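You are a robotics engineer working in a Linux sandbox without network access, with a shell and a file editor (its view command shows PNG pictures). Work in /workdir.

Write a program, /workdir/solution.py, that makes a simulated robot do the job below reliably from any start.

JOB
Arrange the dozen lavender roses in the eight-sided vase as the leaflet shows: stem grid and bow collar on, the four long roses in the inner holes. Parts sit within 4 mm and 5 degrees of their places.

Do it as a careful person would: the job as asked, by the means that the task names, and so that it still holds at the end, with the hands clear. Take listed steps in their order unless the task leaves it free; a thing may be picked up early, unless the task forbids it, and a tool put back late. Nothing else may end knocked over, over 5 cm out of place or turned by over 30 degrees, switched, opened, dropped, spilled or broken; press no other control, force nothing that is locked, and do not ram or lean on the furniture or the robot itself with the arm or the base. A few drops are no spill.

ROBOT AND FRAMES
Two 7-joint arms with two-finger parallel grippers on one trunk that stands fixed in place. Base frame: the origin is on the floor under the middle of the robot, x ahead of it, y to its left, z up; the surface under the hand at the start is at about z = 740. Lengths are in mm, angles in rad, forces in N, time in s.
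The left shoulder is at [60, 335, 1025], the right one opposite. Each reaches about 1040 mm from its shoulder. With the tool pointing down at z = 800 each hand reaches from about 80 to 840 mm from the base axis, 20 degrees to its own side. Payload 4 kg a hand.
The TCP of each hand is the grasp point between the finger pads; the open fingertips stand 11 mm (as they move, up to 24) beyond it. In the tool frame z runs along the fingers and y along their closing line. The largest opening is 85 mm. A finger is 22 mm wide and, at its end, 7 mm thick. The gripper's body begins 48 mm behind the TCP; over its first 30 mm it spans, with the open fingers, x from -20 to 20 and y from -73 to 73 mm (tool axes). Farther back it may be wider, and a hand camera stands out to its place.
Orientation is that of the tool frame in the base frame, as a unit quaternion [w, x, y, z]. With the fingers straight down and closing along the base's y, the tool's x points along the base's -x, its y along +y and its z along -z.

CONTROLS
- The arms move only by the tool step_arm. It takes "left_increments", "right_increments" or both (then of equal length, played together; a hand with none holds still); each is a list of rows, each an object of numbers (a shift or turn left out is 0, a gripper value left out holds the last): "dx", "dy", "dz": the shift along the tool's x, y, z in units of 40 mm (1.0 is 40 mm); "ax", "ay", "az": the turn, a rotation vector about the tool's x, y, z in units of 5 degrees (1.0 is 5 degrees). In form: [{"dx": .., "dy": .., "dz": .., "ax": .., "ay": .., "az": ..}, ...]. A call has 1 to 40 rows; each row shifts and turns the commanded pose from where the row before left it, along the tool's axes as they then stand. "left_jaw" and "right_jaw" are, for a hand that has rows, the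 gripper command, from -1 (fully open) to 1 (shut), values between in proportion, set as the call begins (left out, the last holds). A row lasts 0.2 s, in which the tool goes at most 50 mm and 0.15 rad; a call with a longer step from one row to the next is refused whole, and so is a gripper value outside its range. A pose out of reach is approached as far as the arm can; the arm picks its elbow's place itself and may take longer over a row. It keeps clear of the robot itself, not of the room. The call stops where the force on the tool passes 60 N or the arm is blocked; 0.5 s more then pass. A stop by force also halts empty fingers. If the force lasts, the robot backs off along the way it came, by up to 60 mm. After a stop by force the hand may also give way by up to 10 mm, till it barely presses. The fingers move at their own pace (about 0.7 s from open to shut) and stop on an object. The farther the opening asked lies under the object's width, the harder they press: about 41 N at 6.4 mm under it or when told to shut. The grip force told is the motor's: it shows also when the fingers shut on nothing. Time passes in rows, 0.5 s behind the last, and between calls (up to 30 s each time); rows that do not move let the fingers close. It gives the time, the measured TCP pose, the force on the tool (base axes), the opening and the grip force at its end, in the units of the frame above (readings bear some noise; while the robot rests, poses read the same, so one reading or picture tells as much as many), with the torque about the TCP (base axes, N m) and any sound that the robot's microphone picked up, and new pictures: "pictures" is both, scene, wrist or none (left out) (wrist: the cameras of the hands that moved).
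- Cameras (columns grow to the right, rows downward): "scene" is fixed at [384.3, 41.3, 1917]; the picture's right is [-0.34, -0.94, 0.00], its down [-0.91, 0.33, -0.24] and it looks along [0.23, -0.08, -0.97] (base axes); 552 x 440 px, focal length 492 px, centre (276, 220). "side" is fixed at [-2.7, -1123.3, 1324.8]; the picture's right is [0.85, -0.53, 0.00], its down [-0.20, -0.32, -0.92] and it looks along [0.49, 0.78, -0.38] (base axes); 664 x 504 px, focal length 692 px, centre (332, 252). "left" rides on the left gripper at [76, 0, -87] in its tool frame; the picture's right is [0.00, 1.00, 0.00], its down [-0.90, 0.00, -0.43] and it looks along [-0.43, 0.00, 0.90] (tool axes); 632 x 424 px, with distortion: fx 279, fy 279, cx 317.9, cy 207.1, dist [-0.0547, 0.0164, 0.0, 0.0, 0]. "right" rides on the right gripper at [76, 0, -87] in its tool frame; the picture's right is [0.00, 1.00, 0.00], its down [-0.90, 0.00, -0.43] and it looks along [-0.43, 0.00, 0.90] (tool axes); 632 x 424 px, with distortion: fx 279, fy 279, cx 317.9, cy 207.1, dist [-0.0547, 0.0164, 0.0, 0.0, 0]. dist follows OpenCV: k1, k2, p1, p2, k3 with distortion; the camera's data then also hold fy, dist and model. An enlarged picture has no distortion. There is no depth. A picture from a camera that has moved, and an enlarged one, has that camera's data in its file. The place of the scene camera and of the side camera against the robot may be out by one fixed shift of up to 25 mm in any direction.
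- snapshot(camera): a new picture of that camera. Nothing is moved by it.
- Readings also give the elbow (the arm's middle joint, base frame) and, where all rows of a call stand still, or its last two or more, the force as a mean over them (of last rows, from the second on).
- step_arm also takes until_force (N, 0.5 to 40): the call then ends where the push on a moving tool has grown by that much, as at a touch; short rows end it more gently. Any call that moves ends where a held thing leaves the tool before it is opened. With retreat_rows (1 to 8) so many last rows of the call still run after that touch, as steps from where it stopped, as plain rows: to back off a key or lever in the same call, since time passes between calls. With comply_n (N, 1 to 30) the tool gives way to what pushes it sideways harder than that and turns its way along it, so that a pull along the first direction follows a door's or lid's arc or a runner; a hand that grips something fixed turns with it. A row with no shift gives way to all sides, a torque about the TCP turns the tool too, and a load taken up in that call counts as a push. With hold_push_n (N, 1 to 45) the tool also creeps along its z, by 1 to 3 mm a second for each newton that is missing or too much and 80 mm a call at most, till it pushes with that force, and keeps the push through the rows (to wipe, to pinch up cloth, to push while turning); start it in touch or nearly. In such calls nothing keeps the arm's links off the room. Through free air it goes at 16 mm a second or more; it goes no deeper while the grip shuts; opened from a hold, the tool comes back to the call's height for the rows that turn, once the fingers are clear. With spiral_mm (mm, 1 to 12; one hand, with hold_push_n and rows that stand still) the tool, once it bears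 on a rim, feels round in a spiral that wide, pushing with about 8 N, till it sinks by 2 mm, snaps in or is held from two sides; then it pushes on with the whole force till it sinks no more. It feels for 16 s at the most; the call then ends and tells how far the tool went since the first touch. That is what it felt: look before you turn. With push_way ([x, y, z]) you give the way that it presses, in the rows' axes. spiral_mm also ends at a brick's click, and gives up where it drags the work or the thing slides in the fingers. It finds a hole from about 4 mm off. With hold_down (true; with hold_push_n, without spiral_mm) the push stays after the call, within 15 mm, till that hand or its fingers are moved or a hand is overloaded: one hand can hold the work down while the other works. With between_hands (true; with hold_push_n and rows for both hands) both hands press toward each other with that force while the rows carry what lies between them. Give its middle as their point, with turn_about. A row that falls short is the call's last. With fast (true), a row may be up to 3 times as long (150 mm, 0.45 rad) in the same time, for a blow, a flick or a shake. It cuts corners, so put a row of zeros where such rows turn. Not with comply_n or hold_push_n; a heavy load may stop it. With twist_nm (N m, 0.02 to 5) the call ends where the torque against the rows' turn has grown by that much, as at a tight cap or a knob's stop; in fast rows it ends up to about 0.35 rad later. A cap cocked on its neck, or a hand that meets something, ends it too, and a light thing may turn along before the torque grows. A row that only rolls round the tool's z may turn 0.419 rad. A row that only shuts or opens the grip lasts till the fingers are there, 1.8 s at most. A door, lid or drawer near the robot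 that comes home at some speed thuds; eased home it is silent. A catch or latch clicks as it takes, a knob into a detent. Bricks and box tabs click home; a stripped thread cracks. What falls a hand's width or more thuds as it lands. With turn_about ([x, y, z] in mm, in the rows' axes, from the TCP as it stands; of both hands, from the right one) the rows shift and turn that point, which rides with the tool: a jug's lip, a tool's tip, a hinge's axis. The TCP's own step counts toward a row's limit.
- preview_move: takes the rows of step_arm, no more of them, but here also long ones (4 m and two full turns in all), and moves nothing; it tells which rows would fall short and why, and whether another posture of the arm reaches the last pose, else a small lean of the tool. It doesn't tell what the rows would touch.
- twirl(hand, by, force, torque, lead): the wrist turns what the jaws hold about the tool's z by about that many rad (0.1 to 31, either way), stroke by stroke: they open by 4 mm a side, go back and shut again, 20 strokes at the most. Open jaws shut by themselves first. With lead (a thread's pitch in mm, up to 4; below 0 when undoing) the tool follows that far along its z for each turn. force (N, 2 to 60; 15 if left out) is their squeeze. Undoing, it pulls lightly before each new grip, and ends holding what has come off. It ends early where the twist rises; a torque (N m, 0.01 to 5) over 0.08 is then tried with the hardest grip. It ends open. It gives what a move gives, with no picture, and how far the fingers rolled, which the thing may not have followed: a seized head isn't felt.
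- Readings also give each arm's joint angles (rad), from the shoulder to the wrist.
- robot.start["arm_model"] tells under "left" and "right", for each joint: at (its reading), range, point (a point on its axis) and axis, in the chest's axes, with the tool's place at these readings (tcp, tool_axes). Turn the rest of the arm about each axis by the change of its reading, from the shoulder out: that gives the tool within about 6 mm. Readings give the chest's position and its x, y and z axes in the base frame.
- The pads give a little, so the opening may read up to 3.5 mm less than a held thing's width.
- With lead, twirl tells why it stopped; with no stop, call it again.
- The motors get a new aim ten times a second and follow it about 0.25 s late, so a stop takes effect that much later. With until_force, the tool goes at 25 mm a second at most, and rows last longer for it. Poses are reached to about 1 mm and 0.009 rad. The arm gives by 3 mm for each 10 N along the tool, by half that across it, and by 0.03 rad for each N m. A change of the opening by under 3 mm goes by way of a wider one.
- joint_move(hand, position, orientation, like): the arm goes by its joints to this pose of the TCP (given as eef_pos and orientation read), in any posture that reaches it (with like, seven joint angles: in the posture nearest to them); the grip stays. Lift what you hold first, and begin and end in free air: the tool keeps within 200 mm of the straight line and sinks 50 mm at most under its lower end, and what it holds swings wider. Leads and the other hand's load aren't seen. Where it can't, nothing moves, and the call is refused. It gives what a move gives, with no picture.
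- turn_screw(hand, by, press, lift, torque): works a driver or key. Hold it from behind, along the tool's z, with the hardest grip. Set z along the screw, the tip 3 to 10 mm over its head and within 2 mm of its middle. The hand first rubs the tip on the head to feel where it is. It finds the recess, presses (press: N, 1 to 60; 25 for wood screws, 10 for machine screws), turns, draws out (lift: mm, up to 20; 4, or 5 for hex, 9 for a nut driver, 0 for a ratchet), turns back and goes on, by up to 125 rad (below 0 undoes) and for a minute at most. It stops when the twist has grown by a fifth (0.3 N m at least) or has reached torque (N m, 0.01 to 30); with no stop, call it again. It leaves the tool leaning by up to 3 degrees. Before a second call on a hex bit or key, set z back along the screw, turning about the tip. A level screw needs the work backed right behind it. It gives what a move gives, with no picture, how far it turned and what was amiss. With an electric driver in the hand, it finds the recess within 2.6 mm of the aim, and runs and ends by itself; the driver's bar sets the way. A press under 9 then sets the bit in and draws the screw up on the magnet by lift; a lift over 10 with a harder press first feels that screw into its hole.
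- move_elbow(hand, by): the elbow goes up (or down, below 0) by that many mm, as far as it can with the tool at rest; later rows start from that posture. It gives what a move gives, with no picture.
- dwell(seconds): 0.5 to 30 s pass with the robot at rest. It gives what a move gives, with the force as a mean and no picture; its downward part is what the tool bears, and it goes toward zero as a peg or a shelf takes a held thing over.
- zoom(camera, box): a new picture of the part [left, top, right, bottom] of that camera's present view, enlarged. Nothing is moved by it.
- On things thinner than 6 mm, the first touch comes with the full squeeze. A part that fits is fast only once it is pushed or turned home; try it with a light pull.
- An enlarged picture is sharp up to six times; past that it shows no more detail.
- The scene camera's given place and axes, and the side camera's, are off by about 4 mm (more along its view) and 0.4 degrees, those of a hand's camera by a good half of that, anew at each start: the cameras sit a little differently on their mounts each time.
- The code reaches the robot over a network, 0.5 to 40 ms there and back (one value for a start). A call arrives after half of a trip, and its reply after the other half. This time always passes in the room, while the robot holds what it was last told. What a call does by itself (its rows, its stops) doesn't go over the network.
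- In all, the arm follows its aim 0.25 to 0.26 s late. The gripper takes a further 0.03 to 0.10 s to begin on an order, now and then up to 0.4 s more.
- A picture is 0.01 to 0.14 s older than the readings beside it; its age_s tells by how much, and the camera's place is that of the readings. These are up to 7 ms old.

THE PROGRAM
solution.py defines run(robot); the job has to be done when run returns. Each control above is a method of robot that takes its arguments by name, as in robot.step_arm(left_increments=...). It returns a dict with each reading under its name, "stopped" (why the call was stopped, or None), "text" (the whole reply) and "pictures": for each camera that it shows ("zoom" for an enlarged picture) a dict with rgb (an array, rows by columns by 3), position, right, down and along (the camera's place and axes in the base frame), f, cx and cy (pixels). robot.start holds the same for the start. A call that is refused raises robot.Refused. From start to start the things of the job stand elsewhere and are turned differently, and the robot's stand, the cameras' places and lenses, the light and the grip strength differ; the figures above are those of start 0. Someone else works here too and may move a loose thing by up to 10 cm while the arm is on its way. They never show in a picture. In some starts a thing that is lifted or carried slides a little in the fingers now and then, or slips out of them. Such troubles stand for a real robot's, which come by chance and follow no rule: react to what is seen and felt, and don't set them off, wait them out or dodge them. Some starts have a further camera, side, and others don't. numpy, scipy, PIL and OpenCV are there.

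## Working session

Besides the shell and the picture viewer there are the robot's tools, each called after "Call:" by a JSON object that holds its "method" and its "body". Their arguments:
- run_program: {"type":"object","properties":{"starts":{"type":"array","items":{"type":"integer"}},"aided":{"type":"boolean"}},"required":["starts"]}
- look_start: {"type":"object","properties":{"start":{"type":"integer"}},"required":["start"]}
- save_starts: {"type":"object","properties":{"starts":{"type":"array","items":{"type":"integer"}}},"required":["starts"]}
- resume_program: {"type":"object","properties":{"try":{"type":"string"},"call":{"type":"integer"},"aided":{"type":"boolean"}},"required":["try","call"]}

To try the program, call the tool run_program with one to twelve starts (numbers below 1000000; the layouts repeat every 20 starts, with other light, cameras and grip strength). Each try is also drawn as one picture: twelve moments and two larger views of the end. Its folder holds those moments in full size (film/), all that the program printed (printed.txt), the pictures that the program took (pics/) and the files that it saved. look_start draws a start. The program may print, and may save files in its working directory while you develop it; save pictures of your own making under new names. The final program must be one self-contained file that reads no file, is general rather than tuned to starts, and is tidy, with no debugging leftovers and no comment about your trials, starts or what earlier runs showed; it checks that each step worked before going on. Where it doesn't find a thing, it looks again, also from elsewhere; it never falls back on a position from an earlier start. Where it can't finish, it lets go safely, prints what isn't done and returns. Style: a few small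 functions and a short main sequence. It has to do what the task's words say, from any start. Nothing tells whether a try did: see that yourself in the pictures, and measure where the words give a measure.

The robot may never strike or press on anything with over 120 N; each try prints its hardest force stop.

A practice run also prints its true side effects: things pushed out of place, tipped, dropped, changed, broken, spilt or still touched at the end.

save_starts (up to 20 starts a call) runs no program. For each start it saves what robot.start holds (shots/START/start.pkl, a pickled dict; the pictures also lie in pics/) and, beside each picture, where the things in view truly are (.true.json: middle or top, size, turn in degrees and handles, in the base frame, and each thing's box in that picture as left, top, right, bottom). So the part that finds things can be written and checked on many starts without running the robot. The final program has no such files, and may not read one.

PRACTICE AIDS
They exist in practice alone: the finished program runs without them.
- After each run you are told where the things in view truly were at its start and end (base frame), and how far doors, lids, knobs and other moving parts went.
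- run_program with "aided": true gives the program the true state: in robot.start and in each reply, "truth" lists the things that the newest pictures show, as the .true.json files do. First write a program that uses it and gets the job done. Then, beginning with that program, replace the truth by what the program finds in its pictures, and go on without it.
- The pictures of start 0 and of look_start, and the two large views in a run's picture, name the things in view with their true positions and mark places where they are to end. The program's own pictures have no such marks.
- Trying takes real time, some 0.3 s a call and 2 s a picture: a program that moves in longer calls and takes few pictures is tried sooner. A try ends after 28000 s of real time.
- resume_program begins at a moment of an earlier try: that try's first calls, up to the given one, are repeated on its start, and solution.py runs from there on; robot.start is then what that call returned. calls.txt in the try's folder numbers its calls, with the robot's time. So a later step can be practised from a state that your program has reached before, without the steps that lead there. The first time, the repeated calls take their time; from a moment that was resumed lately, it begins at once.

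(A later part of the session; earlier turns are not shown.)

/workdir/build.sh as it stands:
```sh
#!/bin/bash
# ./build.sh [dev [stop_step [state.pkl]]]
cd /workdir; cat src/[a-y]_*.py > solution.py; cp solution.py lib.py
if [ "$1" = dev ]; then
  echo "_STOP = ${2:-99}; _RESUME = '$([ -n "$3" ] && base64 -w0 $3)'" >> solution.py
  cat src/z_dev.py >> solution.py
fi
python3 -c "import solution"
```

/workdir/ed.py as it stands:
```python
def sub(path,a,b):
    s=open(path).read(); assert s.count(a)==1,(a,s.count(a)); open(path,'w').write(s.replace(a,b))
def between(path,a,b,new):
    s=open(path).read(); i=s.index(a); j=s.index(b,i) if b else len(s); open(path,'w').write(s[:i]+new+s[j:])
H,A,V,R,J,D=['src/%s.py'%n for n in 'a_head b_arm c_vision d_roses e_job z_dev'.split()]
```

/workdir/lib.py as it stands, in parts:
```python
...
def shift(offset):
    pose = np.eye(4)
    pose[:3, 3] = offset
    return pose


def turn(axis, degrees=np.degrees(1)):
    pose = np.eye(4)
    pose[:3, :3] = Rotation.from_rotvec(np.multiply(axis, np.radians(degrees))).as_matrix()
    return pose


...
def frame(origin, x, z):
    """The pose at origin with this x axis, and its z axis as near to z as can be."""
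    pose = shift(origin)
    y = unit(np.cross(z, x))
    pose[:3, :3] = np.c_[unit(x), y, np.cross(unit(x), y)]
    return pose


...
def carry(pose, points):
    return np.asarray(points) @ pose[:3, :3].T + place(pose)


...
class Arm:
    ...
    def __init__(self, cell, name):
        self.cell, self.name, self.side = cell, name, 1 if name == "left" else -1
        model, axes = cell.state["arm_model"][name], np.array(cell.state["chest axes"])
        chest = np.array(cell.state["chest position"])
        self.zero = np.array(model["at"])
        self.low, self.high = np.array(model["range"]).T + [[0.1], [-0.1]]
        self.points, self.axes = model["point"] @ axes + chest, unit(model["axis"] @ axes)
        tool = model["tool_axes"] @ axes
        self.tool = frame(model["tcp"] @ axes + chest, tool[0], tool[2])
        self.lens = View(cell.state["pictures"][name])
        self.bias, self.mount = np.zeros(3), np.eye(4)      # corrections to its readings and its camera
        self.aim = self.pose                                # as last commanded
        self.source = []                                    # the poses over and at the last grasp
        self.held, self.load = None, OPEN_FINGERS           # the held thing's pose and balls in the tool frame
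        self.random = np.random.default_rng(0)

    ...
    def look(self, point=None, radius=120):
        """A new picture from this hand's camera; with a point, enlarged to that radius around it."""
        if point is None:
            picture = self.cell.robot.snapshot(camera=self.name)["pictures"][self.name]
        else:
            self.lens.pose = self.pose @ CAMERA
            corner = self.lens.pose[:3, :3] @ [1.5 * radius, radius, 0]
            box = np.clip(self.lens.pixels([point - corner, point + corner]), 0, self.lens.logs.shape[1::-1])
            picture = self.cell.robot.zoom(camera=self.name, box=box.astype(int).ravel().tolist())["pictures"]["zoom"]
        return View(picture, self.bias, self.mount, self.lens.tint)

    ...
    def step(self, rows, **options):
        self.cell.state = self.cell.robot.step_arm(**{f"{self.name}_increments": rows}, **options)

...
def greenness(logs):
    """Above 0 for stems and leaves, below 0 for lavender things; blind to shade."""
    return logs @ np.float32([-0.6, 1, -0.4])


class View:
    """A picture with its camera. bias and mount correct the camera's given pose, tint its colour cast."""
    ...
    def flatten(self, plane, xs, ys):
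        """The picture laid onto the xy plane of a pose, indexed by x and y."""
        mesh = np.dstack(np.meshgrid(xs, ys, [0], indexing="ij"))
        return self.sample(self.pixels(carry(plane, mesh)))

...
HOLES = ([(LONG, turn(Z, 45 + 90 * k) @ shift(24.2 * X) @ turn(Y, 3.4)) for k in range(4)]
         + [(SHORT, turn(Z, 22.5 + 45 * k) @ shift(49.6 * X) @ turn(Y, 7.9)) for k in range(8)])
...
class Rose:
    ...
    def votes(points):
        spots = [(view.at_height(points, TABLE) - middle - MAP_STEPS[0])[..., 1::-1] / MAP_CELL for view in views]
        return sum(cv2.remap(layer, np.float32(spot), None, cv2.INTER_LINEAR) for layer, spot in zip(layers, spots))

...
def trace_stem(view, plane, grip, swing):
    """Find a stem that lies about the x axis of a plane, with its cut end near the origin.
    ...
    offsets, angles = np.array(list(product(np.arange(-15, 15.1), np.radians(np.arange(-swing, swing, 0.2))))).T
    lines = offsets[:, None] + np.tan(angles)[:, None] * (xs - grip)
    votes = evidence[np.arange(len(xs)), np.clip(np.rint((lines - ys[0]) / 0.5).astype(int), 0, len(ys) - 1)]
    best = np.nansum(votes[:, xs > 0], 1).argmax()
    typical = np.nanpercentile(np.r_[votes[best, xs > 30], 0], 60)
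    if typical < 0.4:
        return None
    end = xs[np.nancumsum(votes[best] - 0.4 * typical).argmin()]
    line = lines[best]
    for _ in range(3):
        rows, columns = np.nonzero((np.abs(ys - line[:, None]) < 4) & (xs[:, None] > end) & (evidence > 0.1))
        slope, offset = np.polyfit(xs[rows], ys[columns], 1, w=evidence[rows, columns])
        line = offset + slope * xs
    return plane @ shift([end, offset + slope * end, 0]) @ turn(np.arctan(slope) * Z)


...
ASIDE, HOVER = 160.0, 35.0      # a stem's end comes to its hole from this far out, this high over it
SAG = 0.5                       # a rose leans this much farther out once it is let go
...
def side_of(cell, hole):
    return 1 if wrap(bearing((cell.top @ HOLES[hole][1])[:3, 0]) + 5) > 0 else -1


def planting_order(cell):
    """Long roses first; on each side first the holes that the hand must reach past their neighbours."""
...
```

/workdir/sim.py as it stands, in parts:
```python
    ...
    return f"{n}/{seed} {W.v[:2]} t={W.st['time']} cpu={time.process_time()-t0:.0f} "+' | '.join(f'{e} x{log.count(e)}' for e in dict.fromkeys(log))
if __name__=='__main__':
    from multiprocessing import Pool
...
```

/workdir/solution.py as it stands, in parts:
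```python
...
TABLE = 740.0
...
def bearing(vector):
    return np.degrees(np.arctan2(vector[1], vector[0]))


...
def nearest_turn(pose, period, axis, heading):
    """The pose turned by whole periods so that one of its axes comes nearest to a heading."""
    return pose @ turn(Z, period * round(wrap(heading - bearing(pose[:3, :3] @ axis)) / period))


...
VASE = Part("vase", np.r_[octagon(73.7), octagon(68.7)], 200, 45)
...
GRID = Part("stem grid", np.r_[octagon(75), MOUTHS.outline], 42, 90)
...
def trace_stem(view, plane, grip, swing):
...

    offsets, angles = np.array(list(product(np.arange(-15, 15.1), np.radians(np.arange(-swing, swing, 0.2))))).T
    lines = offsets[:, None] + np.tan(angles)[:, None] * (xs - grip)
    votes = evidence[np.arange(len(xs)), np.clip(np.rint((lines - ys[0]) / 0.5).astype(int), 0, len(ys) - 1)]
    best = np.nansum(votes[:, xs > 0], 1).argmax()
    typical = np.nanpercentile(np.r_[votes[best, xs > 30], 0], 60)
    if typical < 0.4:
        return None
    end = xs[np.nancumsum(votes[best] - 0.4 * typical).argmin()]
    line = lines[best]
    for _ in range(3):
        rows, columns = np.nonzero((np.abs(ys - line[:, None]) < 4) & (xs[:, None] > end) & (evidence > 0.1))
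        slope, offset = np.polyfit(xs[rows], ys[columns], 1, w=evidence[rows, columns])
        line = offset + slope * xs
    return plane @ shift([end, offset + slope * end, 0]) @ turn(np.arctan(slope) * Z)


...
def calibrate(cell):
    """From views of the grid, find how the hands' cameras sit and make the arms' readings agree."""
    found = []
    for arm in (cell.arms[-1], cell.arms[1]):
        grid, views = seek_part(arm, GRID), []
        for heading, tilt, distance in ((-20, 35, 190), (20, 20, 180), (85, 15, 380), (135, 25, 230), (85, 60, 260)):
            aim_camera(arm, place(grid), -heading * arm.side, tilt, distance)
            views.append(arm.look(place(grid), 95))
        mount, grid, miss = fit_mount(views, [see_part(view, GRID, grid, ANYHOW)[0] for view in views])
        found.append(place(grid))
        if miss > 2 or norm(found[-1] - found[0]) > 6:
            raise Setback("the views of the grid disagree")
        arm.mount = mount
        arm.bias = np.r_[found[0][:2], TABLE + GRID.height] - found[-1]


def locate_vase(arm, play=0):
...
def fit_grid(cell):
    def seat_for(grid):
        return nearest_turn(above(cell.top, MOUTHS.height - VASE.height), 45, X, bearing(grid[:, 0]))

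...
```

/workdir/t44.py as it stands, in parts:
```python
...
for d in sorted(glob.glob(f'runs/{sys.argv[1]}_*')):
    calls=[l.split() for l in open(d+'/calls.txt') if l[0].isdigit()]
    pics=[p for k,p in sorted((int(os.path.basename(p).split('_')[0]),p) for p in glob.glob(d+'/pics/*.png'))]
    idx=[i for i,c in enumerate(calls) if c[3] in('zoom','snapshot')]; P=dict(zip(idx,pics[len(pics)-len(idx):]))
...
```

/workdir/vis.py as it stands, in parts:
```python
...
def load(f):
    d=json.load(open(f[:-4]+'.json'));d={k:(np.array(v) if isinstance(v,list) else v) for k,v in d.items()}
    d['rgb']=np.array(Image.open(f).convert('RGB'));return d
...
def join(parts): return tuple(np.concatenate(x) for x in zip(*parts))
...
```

View /tmp/m.png

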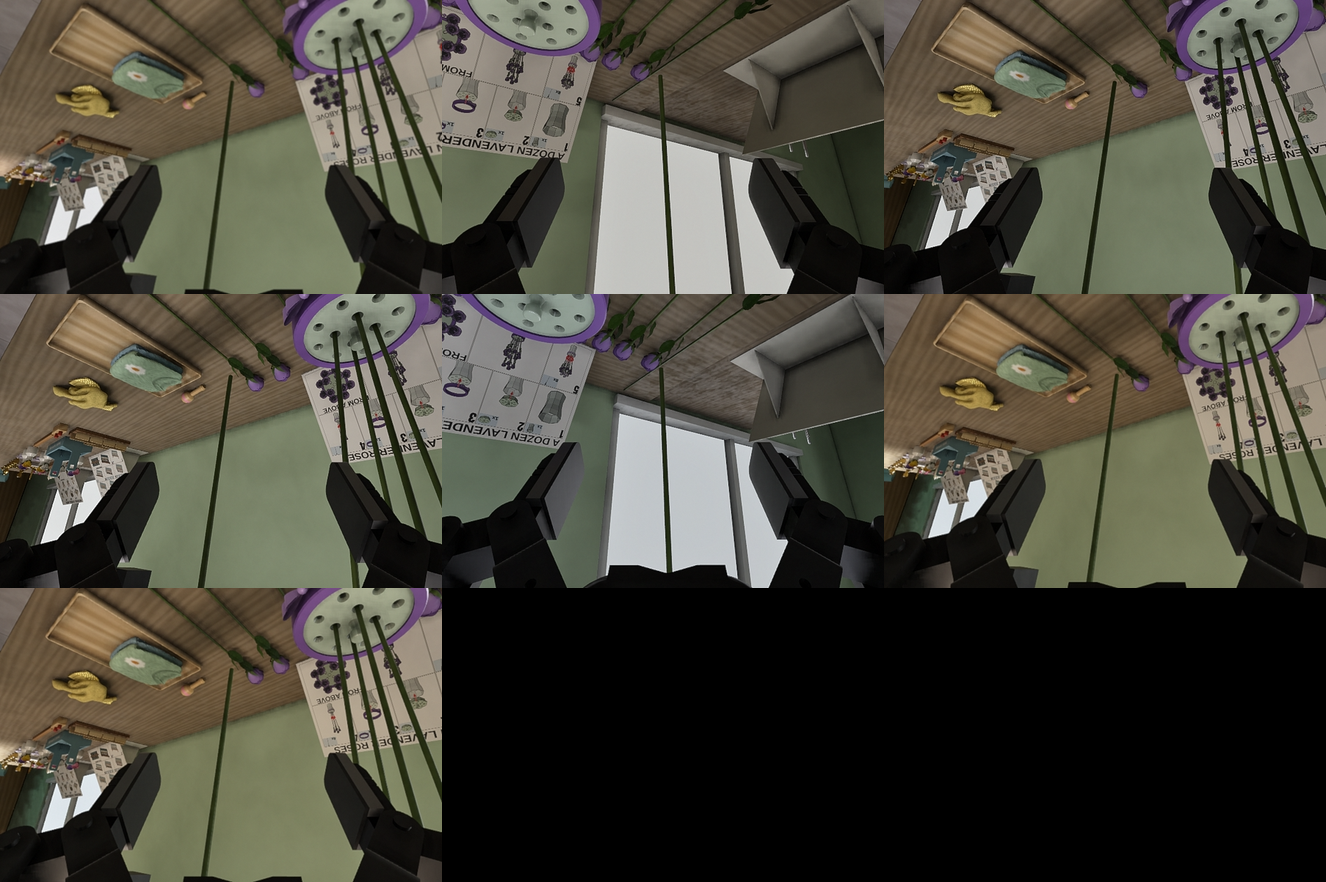

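```bash
cd /workdir && cat > t45.py <<'EOF'
import glob,os,sys,pickle,inspect,lib
from lib import *
from vis import load
sys.argv=['x','99999']; from ends import D
from multiprocessing import Pool
src=inspect.getsource(trace_stem).replace("    line = lines[best]\n","    return xs,votes[best],typical,end,offsets[best],np.degrees(angles[best])\n")
exec(src)
def one(d):
    n=int(d.split('start')[1]); v=D[n][1]; top=shift([v[0],v[1],945.5])@turn(Z,v[2])
    calls=[l.split() for l in open(d+'/calls.txt') if l[0].isdigit()]
    pics=[p for k,p in sorted((int(os.path.basename(p).split('_')[0]),p) for p in glob.glob(d+'/pics/*.png'))]
    idx=[i for i,c in enumerate(calls) if c[3] in('zoom','snapshot')]; P=dict(zip(idx,pics[len(pics)-len(idx):]))
    N=[c[3] for c in calls]; res=[]
    class C: pass
    c=C(); c.top=top; order=planting_order(c); k=0
    for i in range(len(N)-4):
        if N[i:i+2]==['zoom','zoom'] and k<12:
            pic=load(P[i+1]); side=1 if pic['position'][1]<v[1] else -1
            view=View(pic,tint=View(load(d+'/pics/000_%s.png'%('right' if side>0 else 'left'))).tint)
            best=[]
            for kk in {max(k-1,0),k}:
              if side_of(c,order[kk])!=side: continue
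              mouth=HOLES[order[kk]][1]
              for h in side*np.arange(55,130,3.5):
                out=carry(turn(Z,h),X); s=shift(ASIDE*out)@top@mouth@turn(Y,-SAG)@frame(HOVER*Z,Z,out@(top@mouth)[:3,:3])
                col=view.flatten(s,np.arange(20,180,4),[0])
                best.append((np.nanmean(np.clip(greenness(col),0,.3)-.3*np.clip(col.mean(2),-1,0)),kk,h,s))
            if not best: continue
            _,kk,h,s=max(best,key=lambda e:e[0]); k=kk
            ok=N[i+2:i+4]==['step_arm','zoom']; k+=ok
            res.append((P[i+1],ok,kk,h,trace_stem(view,s@turn(X,90),385 if kk<4 else 305,35)))
    return res
if __name__=='__main__':
    with Pool(2) as p: R=sum(p.map(one,sorted(glob.glob('runs/040_*'))),[])
    pickle.dump(R,open('/tmp/R.pkl','wb'))
    print([int(r[4][3]) if r[4] else None for r in R])
    for p,ok,kk,h,t in R:
        if t and (not ok or abs(t[3])>8):
            xs,v,ty,end,o,a=t; print(p[14:-9],ok,kk,h,'end',end,'ty %.2f'%ty,o,round(a,1)); print('   ',''.join(('|' if x==0 else '')+(' ' if np.isnan(q) else str(min(9,int(10*q/ty)))) for x,q in zip(xs,v) if x<100))
EOF
time python3 t45.py
```

```text
[-10, 2, -14, 0, 2, 2, 2, -2, 2, 2, -2, 2, 4, 0, -14, -2, 2, -2, 2, 4, 4, -2, 0, 2, None, -4, 0, 18, 4, 30, 58, 36, 4, 18, 8, 22, None, 46, -2, -4, -18, -6, 0, 40, 48, 42, -44, 0, -4, 2, -40, -10, 22, 40, 50, 50, -48, -2, -2, -8, -4, -46, -12, -16, 44, 42, 46, 22, -6, None, -6, 0, 22, 20, 44, 46, -42, -2, -2, -8, 26, -10, 18, 34, 48, 8, 4, -20, -8, -22, 10, 30, 22, -6, -6, -14, -2, -34, -32, -14, 14, 52, 44, None, 18, 8, 6, 34, 56]
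700/pics/201 True 0 100.5 end -10.0 ty 1.00 -2.0 -0.6
    001499984100000000000000000000000000000000002444100000004741|35999999999999999999999999999999999999999999999999
700/pics/275 True 2 -86.5 end -14.0 ty 0.99 0.0 -0.2
             799969999810000000000000000000000000000000002896200|29999999999999999999999999999999999999999999999999
721/pics/249 True 2 -69.0 end -14.0 ty 0.99 3.0 0.2
               1157768300000000000000000000000000000000001499502|39999999999999999999999999999999999999999999999999
742/pics/303 True 2 -72.5 end 18.0 ty 0.99 -15.0 -4.0
                     0000000000000000000000000000000000000000000|00000000006999999999999999999999999999999999999999
742/pics/373 True 2 -69.0 end 30.0 ty 0.99 -7.0 -0.6
                                         00000000000000000000000|00000000000000028999999999999999999999999999999999
742/pics/409 True 2 -121.5 end 58.0 ty 0.99 12.0 2.4
                                             0000000000000000000|00000000000000000000000000000079999999999999999999
742/pics/441 True 2 -100.5 end 36.0 ty 0.98 15.0 2.6
                                          0000000000000000000000|00000000000000000004999999999999999999999999999999
763/pics/235 True 0 83.0 end 18.0 ty 1.00 -11.0 -2.0
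                   000000000000000000000000168863105000000000000|00000000039999999999999999999999999999999999999999
763/pics/518 True 1 90.0 end 22.0 ty 1.00 -13.0 -3.4
                            533217842810000000000000000000000000|00000000000199999999999999999999999999999999999999
763/pics/582 True 1 118.0 end 46.0 ty 0.98 15.0 2.8
                                            00000000000000000000|00000000000000000000000379979999999999988989999999
784/pics/261 True 2 -83.0 end -18.0 ty 0.99 -3.0 -0.6
           95631999997200000000000000000000000000000000049862001|69999999999999999999999999999999999999999999999999
784/pics/362 True 4 -69.0 end 40.0 ty 0.99 -15.0 -4.8
                                         00000000000000000000000|00000000000000000000389999999999999999999999999999
784/pics/395 True 4 -104.0 end 48.0 ty 0.99 4.0 1.8
                             00000000000000000000000000000000000|00000000000000000000000039999999999999999999999999
784/pics/428 True 4 -90.0 end 42.0 ty 0.99 2.0 -0.4
                                         00000000000000000000000|00000000000000000000018999999999999999999999999999
805/pics/211 True 0 93.5 end -44.0 ty 1.00 -3.0 -0.2
    000049984100000000000000000000000000003975386424998410000000|06999999999999999999999999999999999999999999999999
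805/pics/352 False 3 -104.0 end -40.0 ty 1.00 15.0 3.0
    000000000000000000000000000000000000001425863238984100159999|99999999999999999999999999999999999999999999999999
805/pics/404 True 3 -107.5 end -10.0 ty 0.99 15.0 2.4
    000002588621000000000000000000000000000001468930000000005999|99999999999999999999999999999999999999999999999999
805/pics/438 True 3 -65.5 end 22.0 ty 0.99 -14.0 -2.6
                              0000000000000000000000000000000000|00000000000269999999999999999999999999999999999999
805/pics/472 True 4 -97.0 end 40.0 ty 0.99 14.0 3.2
                           0000000000000000000000000000000000000|00000000000000000000079999999999999999999999999999
805/pics/505 True 4 -93.5 end 50.0 ty 0.99 -3.0 -1.6
                                             0000000000000000000|00000000000000000000000000599999999999999999999999
805/pics/516 True 4 -93.5 end 50.0 ty 0.99 -3.0 -0.4
                                              000000000000000000|00000000000000000000000000699999999999999999999999
826/pics/178 False 0 93.5 end -48.0 ty 1.00 2.0 0.0
    014999830000000000000000000000000000069886432148974210353000|59999999999999999999999999999999999999999999999999
826/pics/318 False 3 -104.0 end -46.0 ty 1.00 15.0 3.4
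    000000000000000000000000000000000000005524733248983000399999|99999999999999999999999999999999999999999999999999
826/pics/372 False 3 -104.0 end -12.0 ty 1.00 15.0 3.2
    000028997200000000000000000000000000023138422699620000399999|99999999999999999999999999999999999999999999999999
826/pics/432 True 3 -104.0 end -16.0 ty 1.00 15.0 2.8
    027998620000000000000000000000000000036861259700000004999999|99999999999999999999999999999999999999999999999999
826/pics/470 True 4 -62.0 end 44.0 ty 0.99 -15.0 -4.6
                                           000000000000000000000|00000000000000000000001799999999999999999999999999
826/pics/505 True 4 -97.0 end 42.0 ty 1.00 9.0 2.2
                         000000000000000000000000000000000000000|00000000000000000000006999999999999999999999999999
826/pics/537 True 4 -90.0 end 46.0 ty 0.99 -3.0 -0.4
                                           000000000000000000000|00000000000000000000000079999999999999999999999999
847/pics/208 True 0 104.0 end 22.0 ty 1.00 -15.0 -2.4
       853100000000000000000000000000000000000038875311000001310|00000000000069999999999999999999999999999999999999
847/pics/356 True 3 -118.0 end 22.0 ty 1.00 -5.0 -0.8
    000000000000000000000000000000000000000000000015752000000000|00000000000059999999999999999999999999999999999999
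847/pics/395 True 3 -69.0 end 20.0 ty 0.99 -12.0 -3.0
                            000000000000000000000000000000000000|00000000001799999999999999999999999999999999999999
847/pics/430 True 3 -111.0 end 44.0 ty 0.72 15.0 2.2
                     0000000000000000000000000000000000000000000|00000000000000000123513699999999999999999999999999
847/pics/462 True 4 -90.0 end 46.0 ty 0.99 -1.0 -0.4
                                          0000000000000000000000|00000000000000000000000059999999999999999999999999
868/pics/183 False 0 86.5 end -42.0 ty 1.00 -3.0 0.0
    000001699852000000000000000000000000000169839998786411699858|99999999999999999999999999999999999999999999999999
868/pics/292 True 3 -107.5 end 26.0 ty 0.95 -15.0 -2.4
                    00000000000000000000016885100000000000000000|00000000000000589899999999999999999999999999999999
868/pics/328 True 3 -107.5 end -10.0 ty 1.00 15.0 2.6
    000000000000000000000000000000000000000001588200000000017999|99999999999999999999999999999999999999999999999999
868/pics/363 True 3 -65.5 end 18.0 ty 0.99 -12.0 -2.6
                              0000000000000000000000000000000000|00000000027999999999999999999999999999999999999999
868/pics/399 True 3 -104.0 end 34.0 ty 0.86 15.0 2.2
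                 00000000000000000000000000000000000000000000000|00000000000000010245746999999999999999999999999999
868/pics/432 True 4 -90.0 end 48.0 ty 0.99 2.0 0.6
                                            00000000000000000000|00000000000000000000000039999999999999999999999999
889/pics/268 True 2 -72.5 end -20.0 ty 0.99 2.0 -0.2
         5393000000000000000000000000000000000000000001598314299|99999999999999999999999999999999999999999999999999
889/pics/337 True 3 -100.5 end -22.0 ty 1.00 15.0 2.4
    000000000000000000000000000000023884126950000000018999999999|99999999999999999999999999999999999999999999999999
889/pics/372 True 3 -69.0 end 10.0 ty 0.99 -15.0 -4.2
                      000000000000000000000000000000000000000000|00000189999999999999999999999999999999999999999999
889/pics/408 True 3 -111.0 end 30.0 ty 0.81 15.0 2.4
                000000000000000000000000000000000000000000000000|00000000000001016358999999999999999999999999999999
889/pics/440 True 3 -97.0 end 22.0 ty 0.99 15.0 2.8
                              0000000000000000000000000000000000|00000000000189999999999999999999999999999999999999
910/pics/247 True 2 -79.5 end -14.0 ty 0.99 0.0 0.0
             485100000000000000000000000000000000000000001598401|49999999999999999999999999999999999999999999999999
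910/pics/315 False 4 -93.5 end -34.0 ty 1.00 -1.0 0.0
    000000000000000000000000000000000000000000027459984159962000|16999999999999999999999999999999999999999999999999
910/pics/365 False 3 -104.0 end -32.0 ty 1.00 15.0 3.0
    000013786300000000000000000000000000142156211799720000799999|99999999999999999999999999999999999999999999999999
910/pics/415 True 3 -107.5 end -14.0 ty 0.99 15.0 2.8
    000000000000000000000000000000000000000023115840000000799999|99999999999999999999999999999999999999999999999999
910/pics/450 True 3 -72.5 end 14.0 ty 0.99 -10.0 -3.0
                        0000000000000000000000000000000000000000|00000002899999999999999999999999999999999999999999
910/pics/482 True 3 -118.0 end 52.0 ty 0.92 15.0 2.6
                          00000000000000000000000000000000000000|00000000000000000000001141146998999999999999999999
910/pics/515 True 4 -90.0 end 44.0 ty 0.99 2.0 0.0
                                          0000000000000000000000|00000000000000000000001899999999999999999999999999
931/pics/233 True 0 128.5 end 18.0 ty 1.00 11.0 2.2
               0000000000026884100000000000000000000000000002410|03010000007999999999999999999999999999999999999999
931/pics/536 True 1 100.5 end 34.0 ty 1.00 6.0 1.4
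                                   00000000000000000000000000000|00000000000000000049999999999999999999999999999999
931/pics/568 True 1 118.0 end 56.0 ty 1.00 15.0 2.8
                                 0000000000000000000000000000000|00000000000000000000000002412467246896789989999889
real	0m9.258s
user	0m13.602s
sys	0m1.080s
```

```bash
cd /workdir && python3 - <<'EOF'
from ed import *
sub(R,"    end = xs[np.nancumsum(votes[best] - 0.4 * typical).argmin()]\n",
"""    needed = np.where(xs < 0, 0.8, 0.4) * typical       # past the expected end, leaves behind must not count
    end = xs[np.nancumsum(votes[best] - needed).argmin()]
""")
sub(J,"""        arm.bias = np.r_[found[0][:2], TABLE + GRID.height] - found[-1]
""","""        arm.bias = np.r_[found[0][:2], TABLE + GRID.height] - found[-1]
    cell.top = nearest_turn(cell.top, VASE.period, X, bearing(grid[:, 0]))      # the grid goes on about as it lies
""")
sub(J,"MOUTHS.height - VASE.height), 45, X,","MOUTHS.height - VASE.height), GRID.period, X,")
EOF
./build.sh && awk 'length>120' solution.py; python3 t45.py | grep -A1 False; python3 sim.py 1,12 1 2>&1 | tail -4; mkdir -p bak041 && cp src/*.py solution.py bak041/; diff bak040/solution.py solution.py
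```

```text
805/pics/352 False 3 -104.0 end -10.0 ty 1.00 15.0 3.0
    000000000000000000000000000000000000001425863238984100159999|99999999999999999999999999999999999999999999999999
--
826/pics/178 False 0 93.5 end -2.0 ty 1.00 2.0 0.0
    014999830000000000000000000000000000069886432148974210353000|59999999999999999999999999999999999999999999999999
826/pics/318 False 3 -104.0 end -12.0 ty 1.00 15.0 3.4
    000000000000000000000000000000000000005524733248983000399999|99999999999999999999999999999999999999999999999999
826/pics/372 False 3 -104.0 end -12.0 ty 1.00 15.0 3.2
    000028997200000000000000000000000000023138422699620000399999|99999999999999999999999999999999999999999999999999
--
868/pics/183 False 0 86.5 end -4.0 ty 1.00 -3.0 0.0
    000001699852000000000000000000000000000169839998786411699858|99999999999999999999999999999999999999999999999999
--
910/pics/315 False 4 -93.5 end 0.0 ty 1.00 -1.0 0.0
    000000000000000000000000000000000000000000027459984159962000|16999999999999999999999999999999999999999999999999
910/pics/365 False 3 -104.0 end -12.0 ty 1.00 15.0 3.0
    000013786300000000000000000000000000142156211799720000799999|99999999999999999999999999999999999999999999999999
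1/1 [441. 143.] t=776.8 cpu=85 
12/1 [450. -10.] t=793.8 cpu=77 1:left arm finds no clear wa@fit_grid>set_down x1
655c655,656
<     end = xs[np.nancumsum(votes[best] - 0.4 * typical).argmin()]
---
>     needed = np.where(xs < 0, 0.8, 0.4) * typical       # past the expected end, leaves behind must not count
>     end = xs[np.nancumsum(votes[best] - needed).argmin()]
797a799
>     cell.top = nearest_turn(cell.top, VASE.period, X, bearing(grid[:, 0]))      # the grid goes on about as it lies
910c912
<         return nearest_turn(above(cell.top, MOUTHS.height - VASE.height), 45, X, bearing(grid[:, 0]))
---
>         return nearest_turn(above(cell.top, MOUTHS.height - VASE.height), GRID.period, X, bearing(grid[:, 0]))
```

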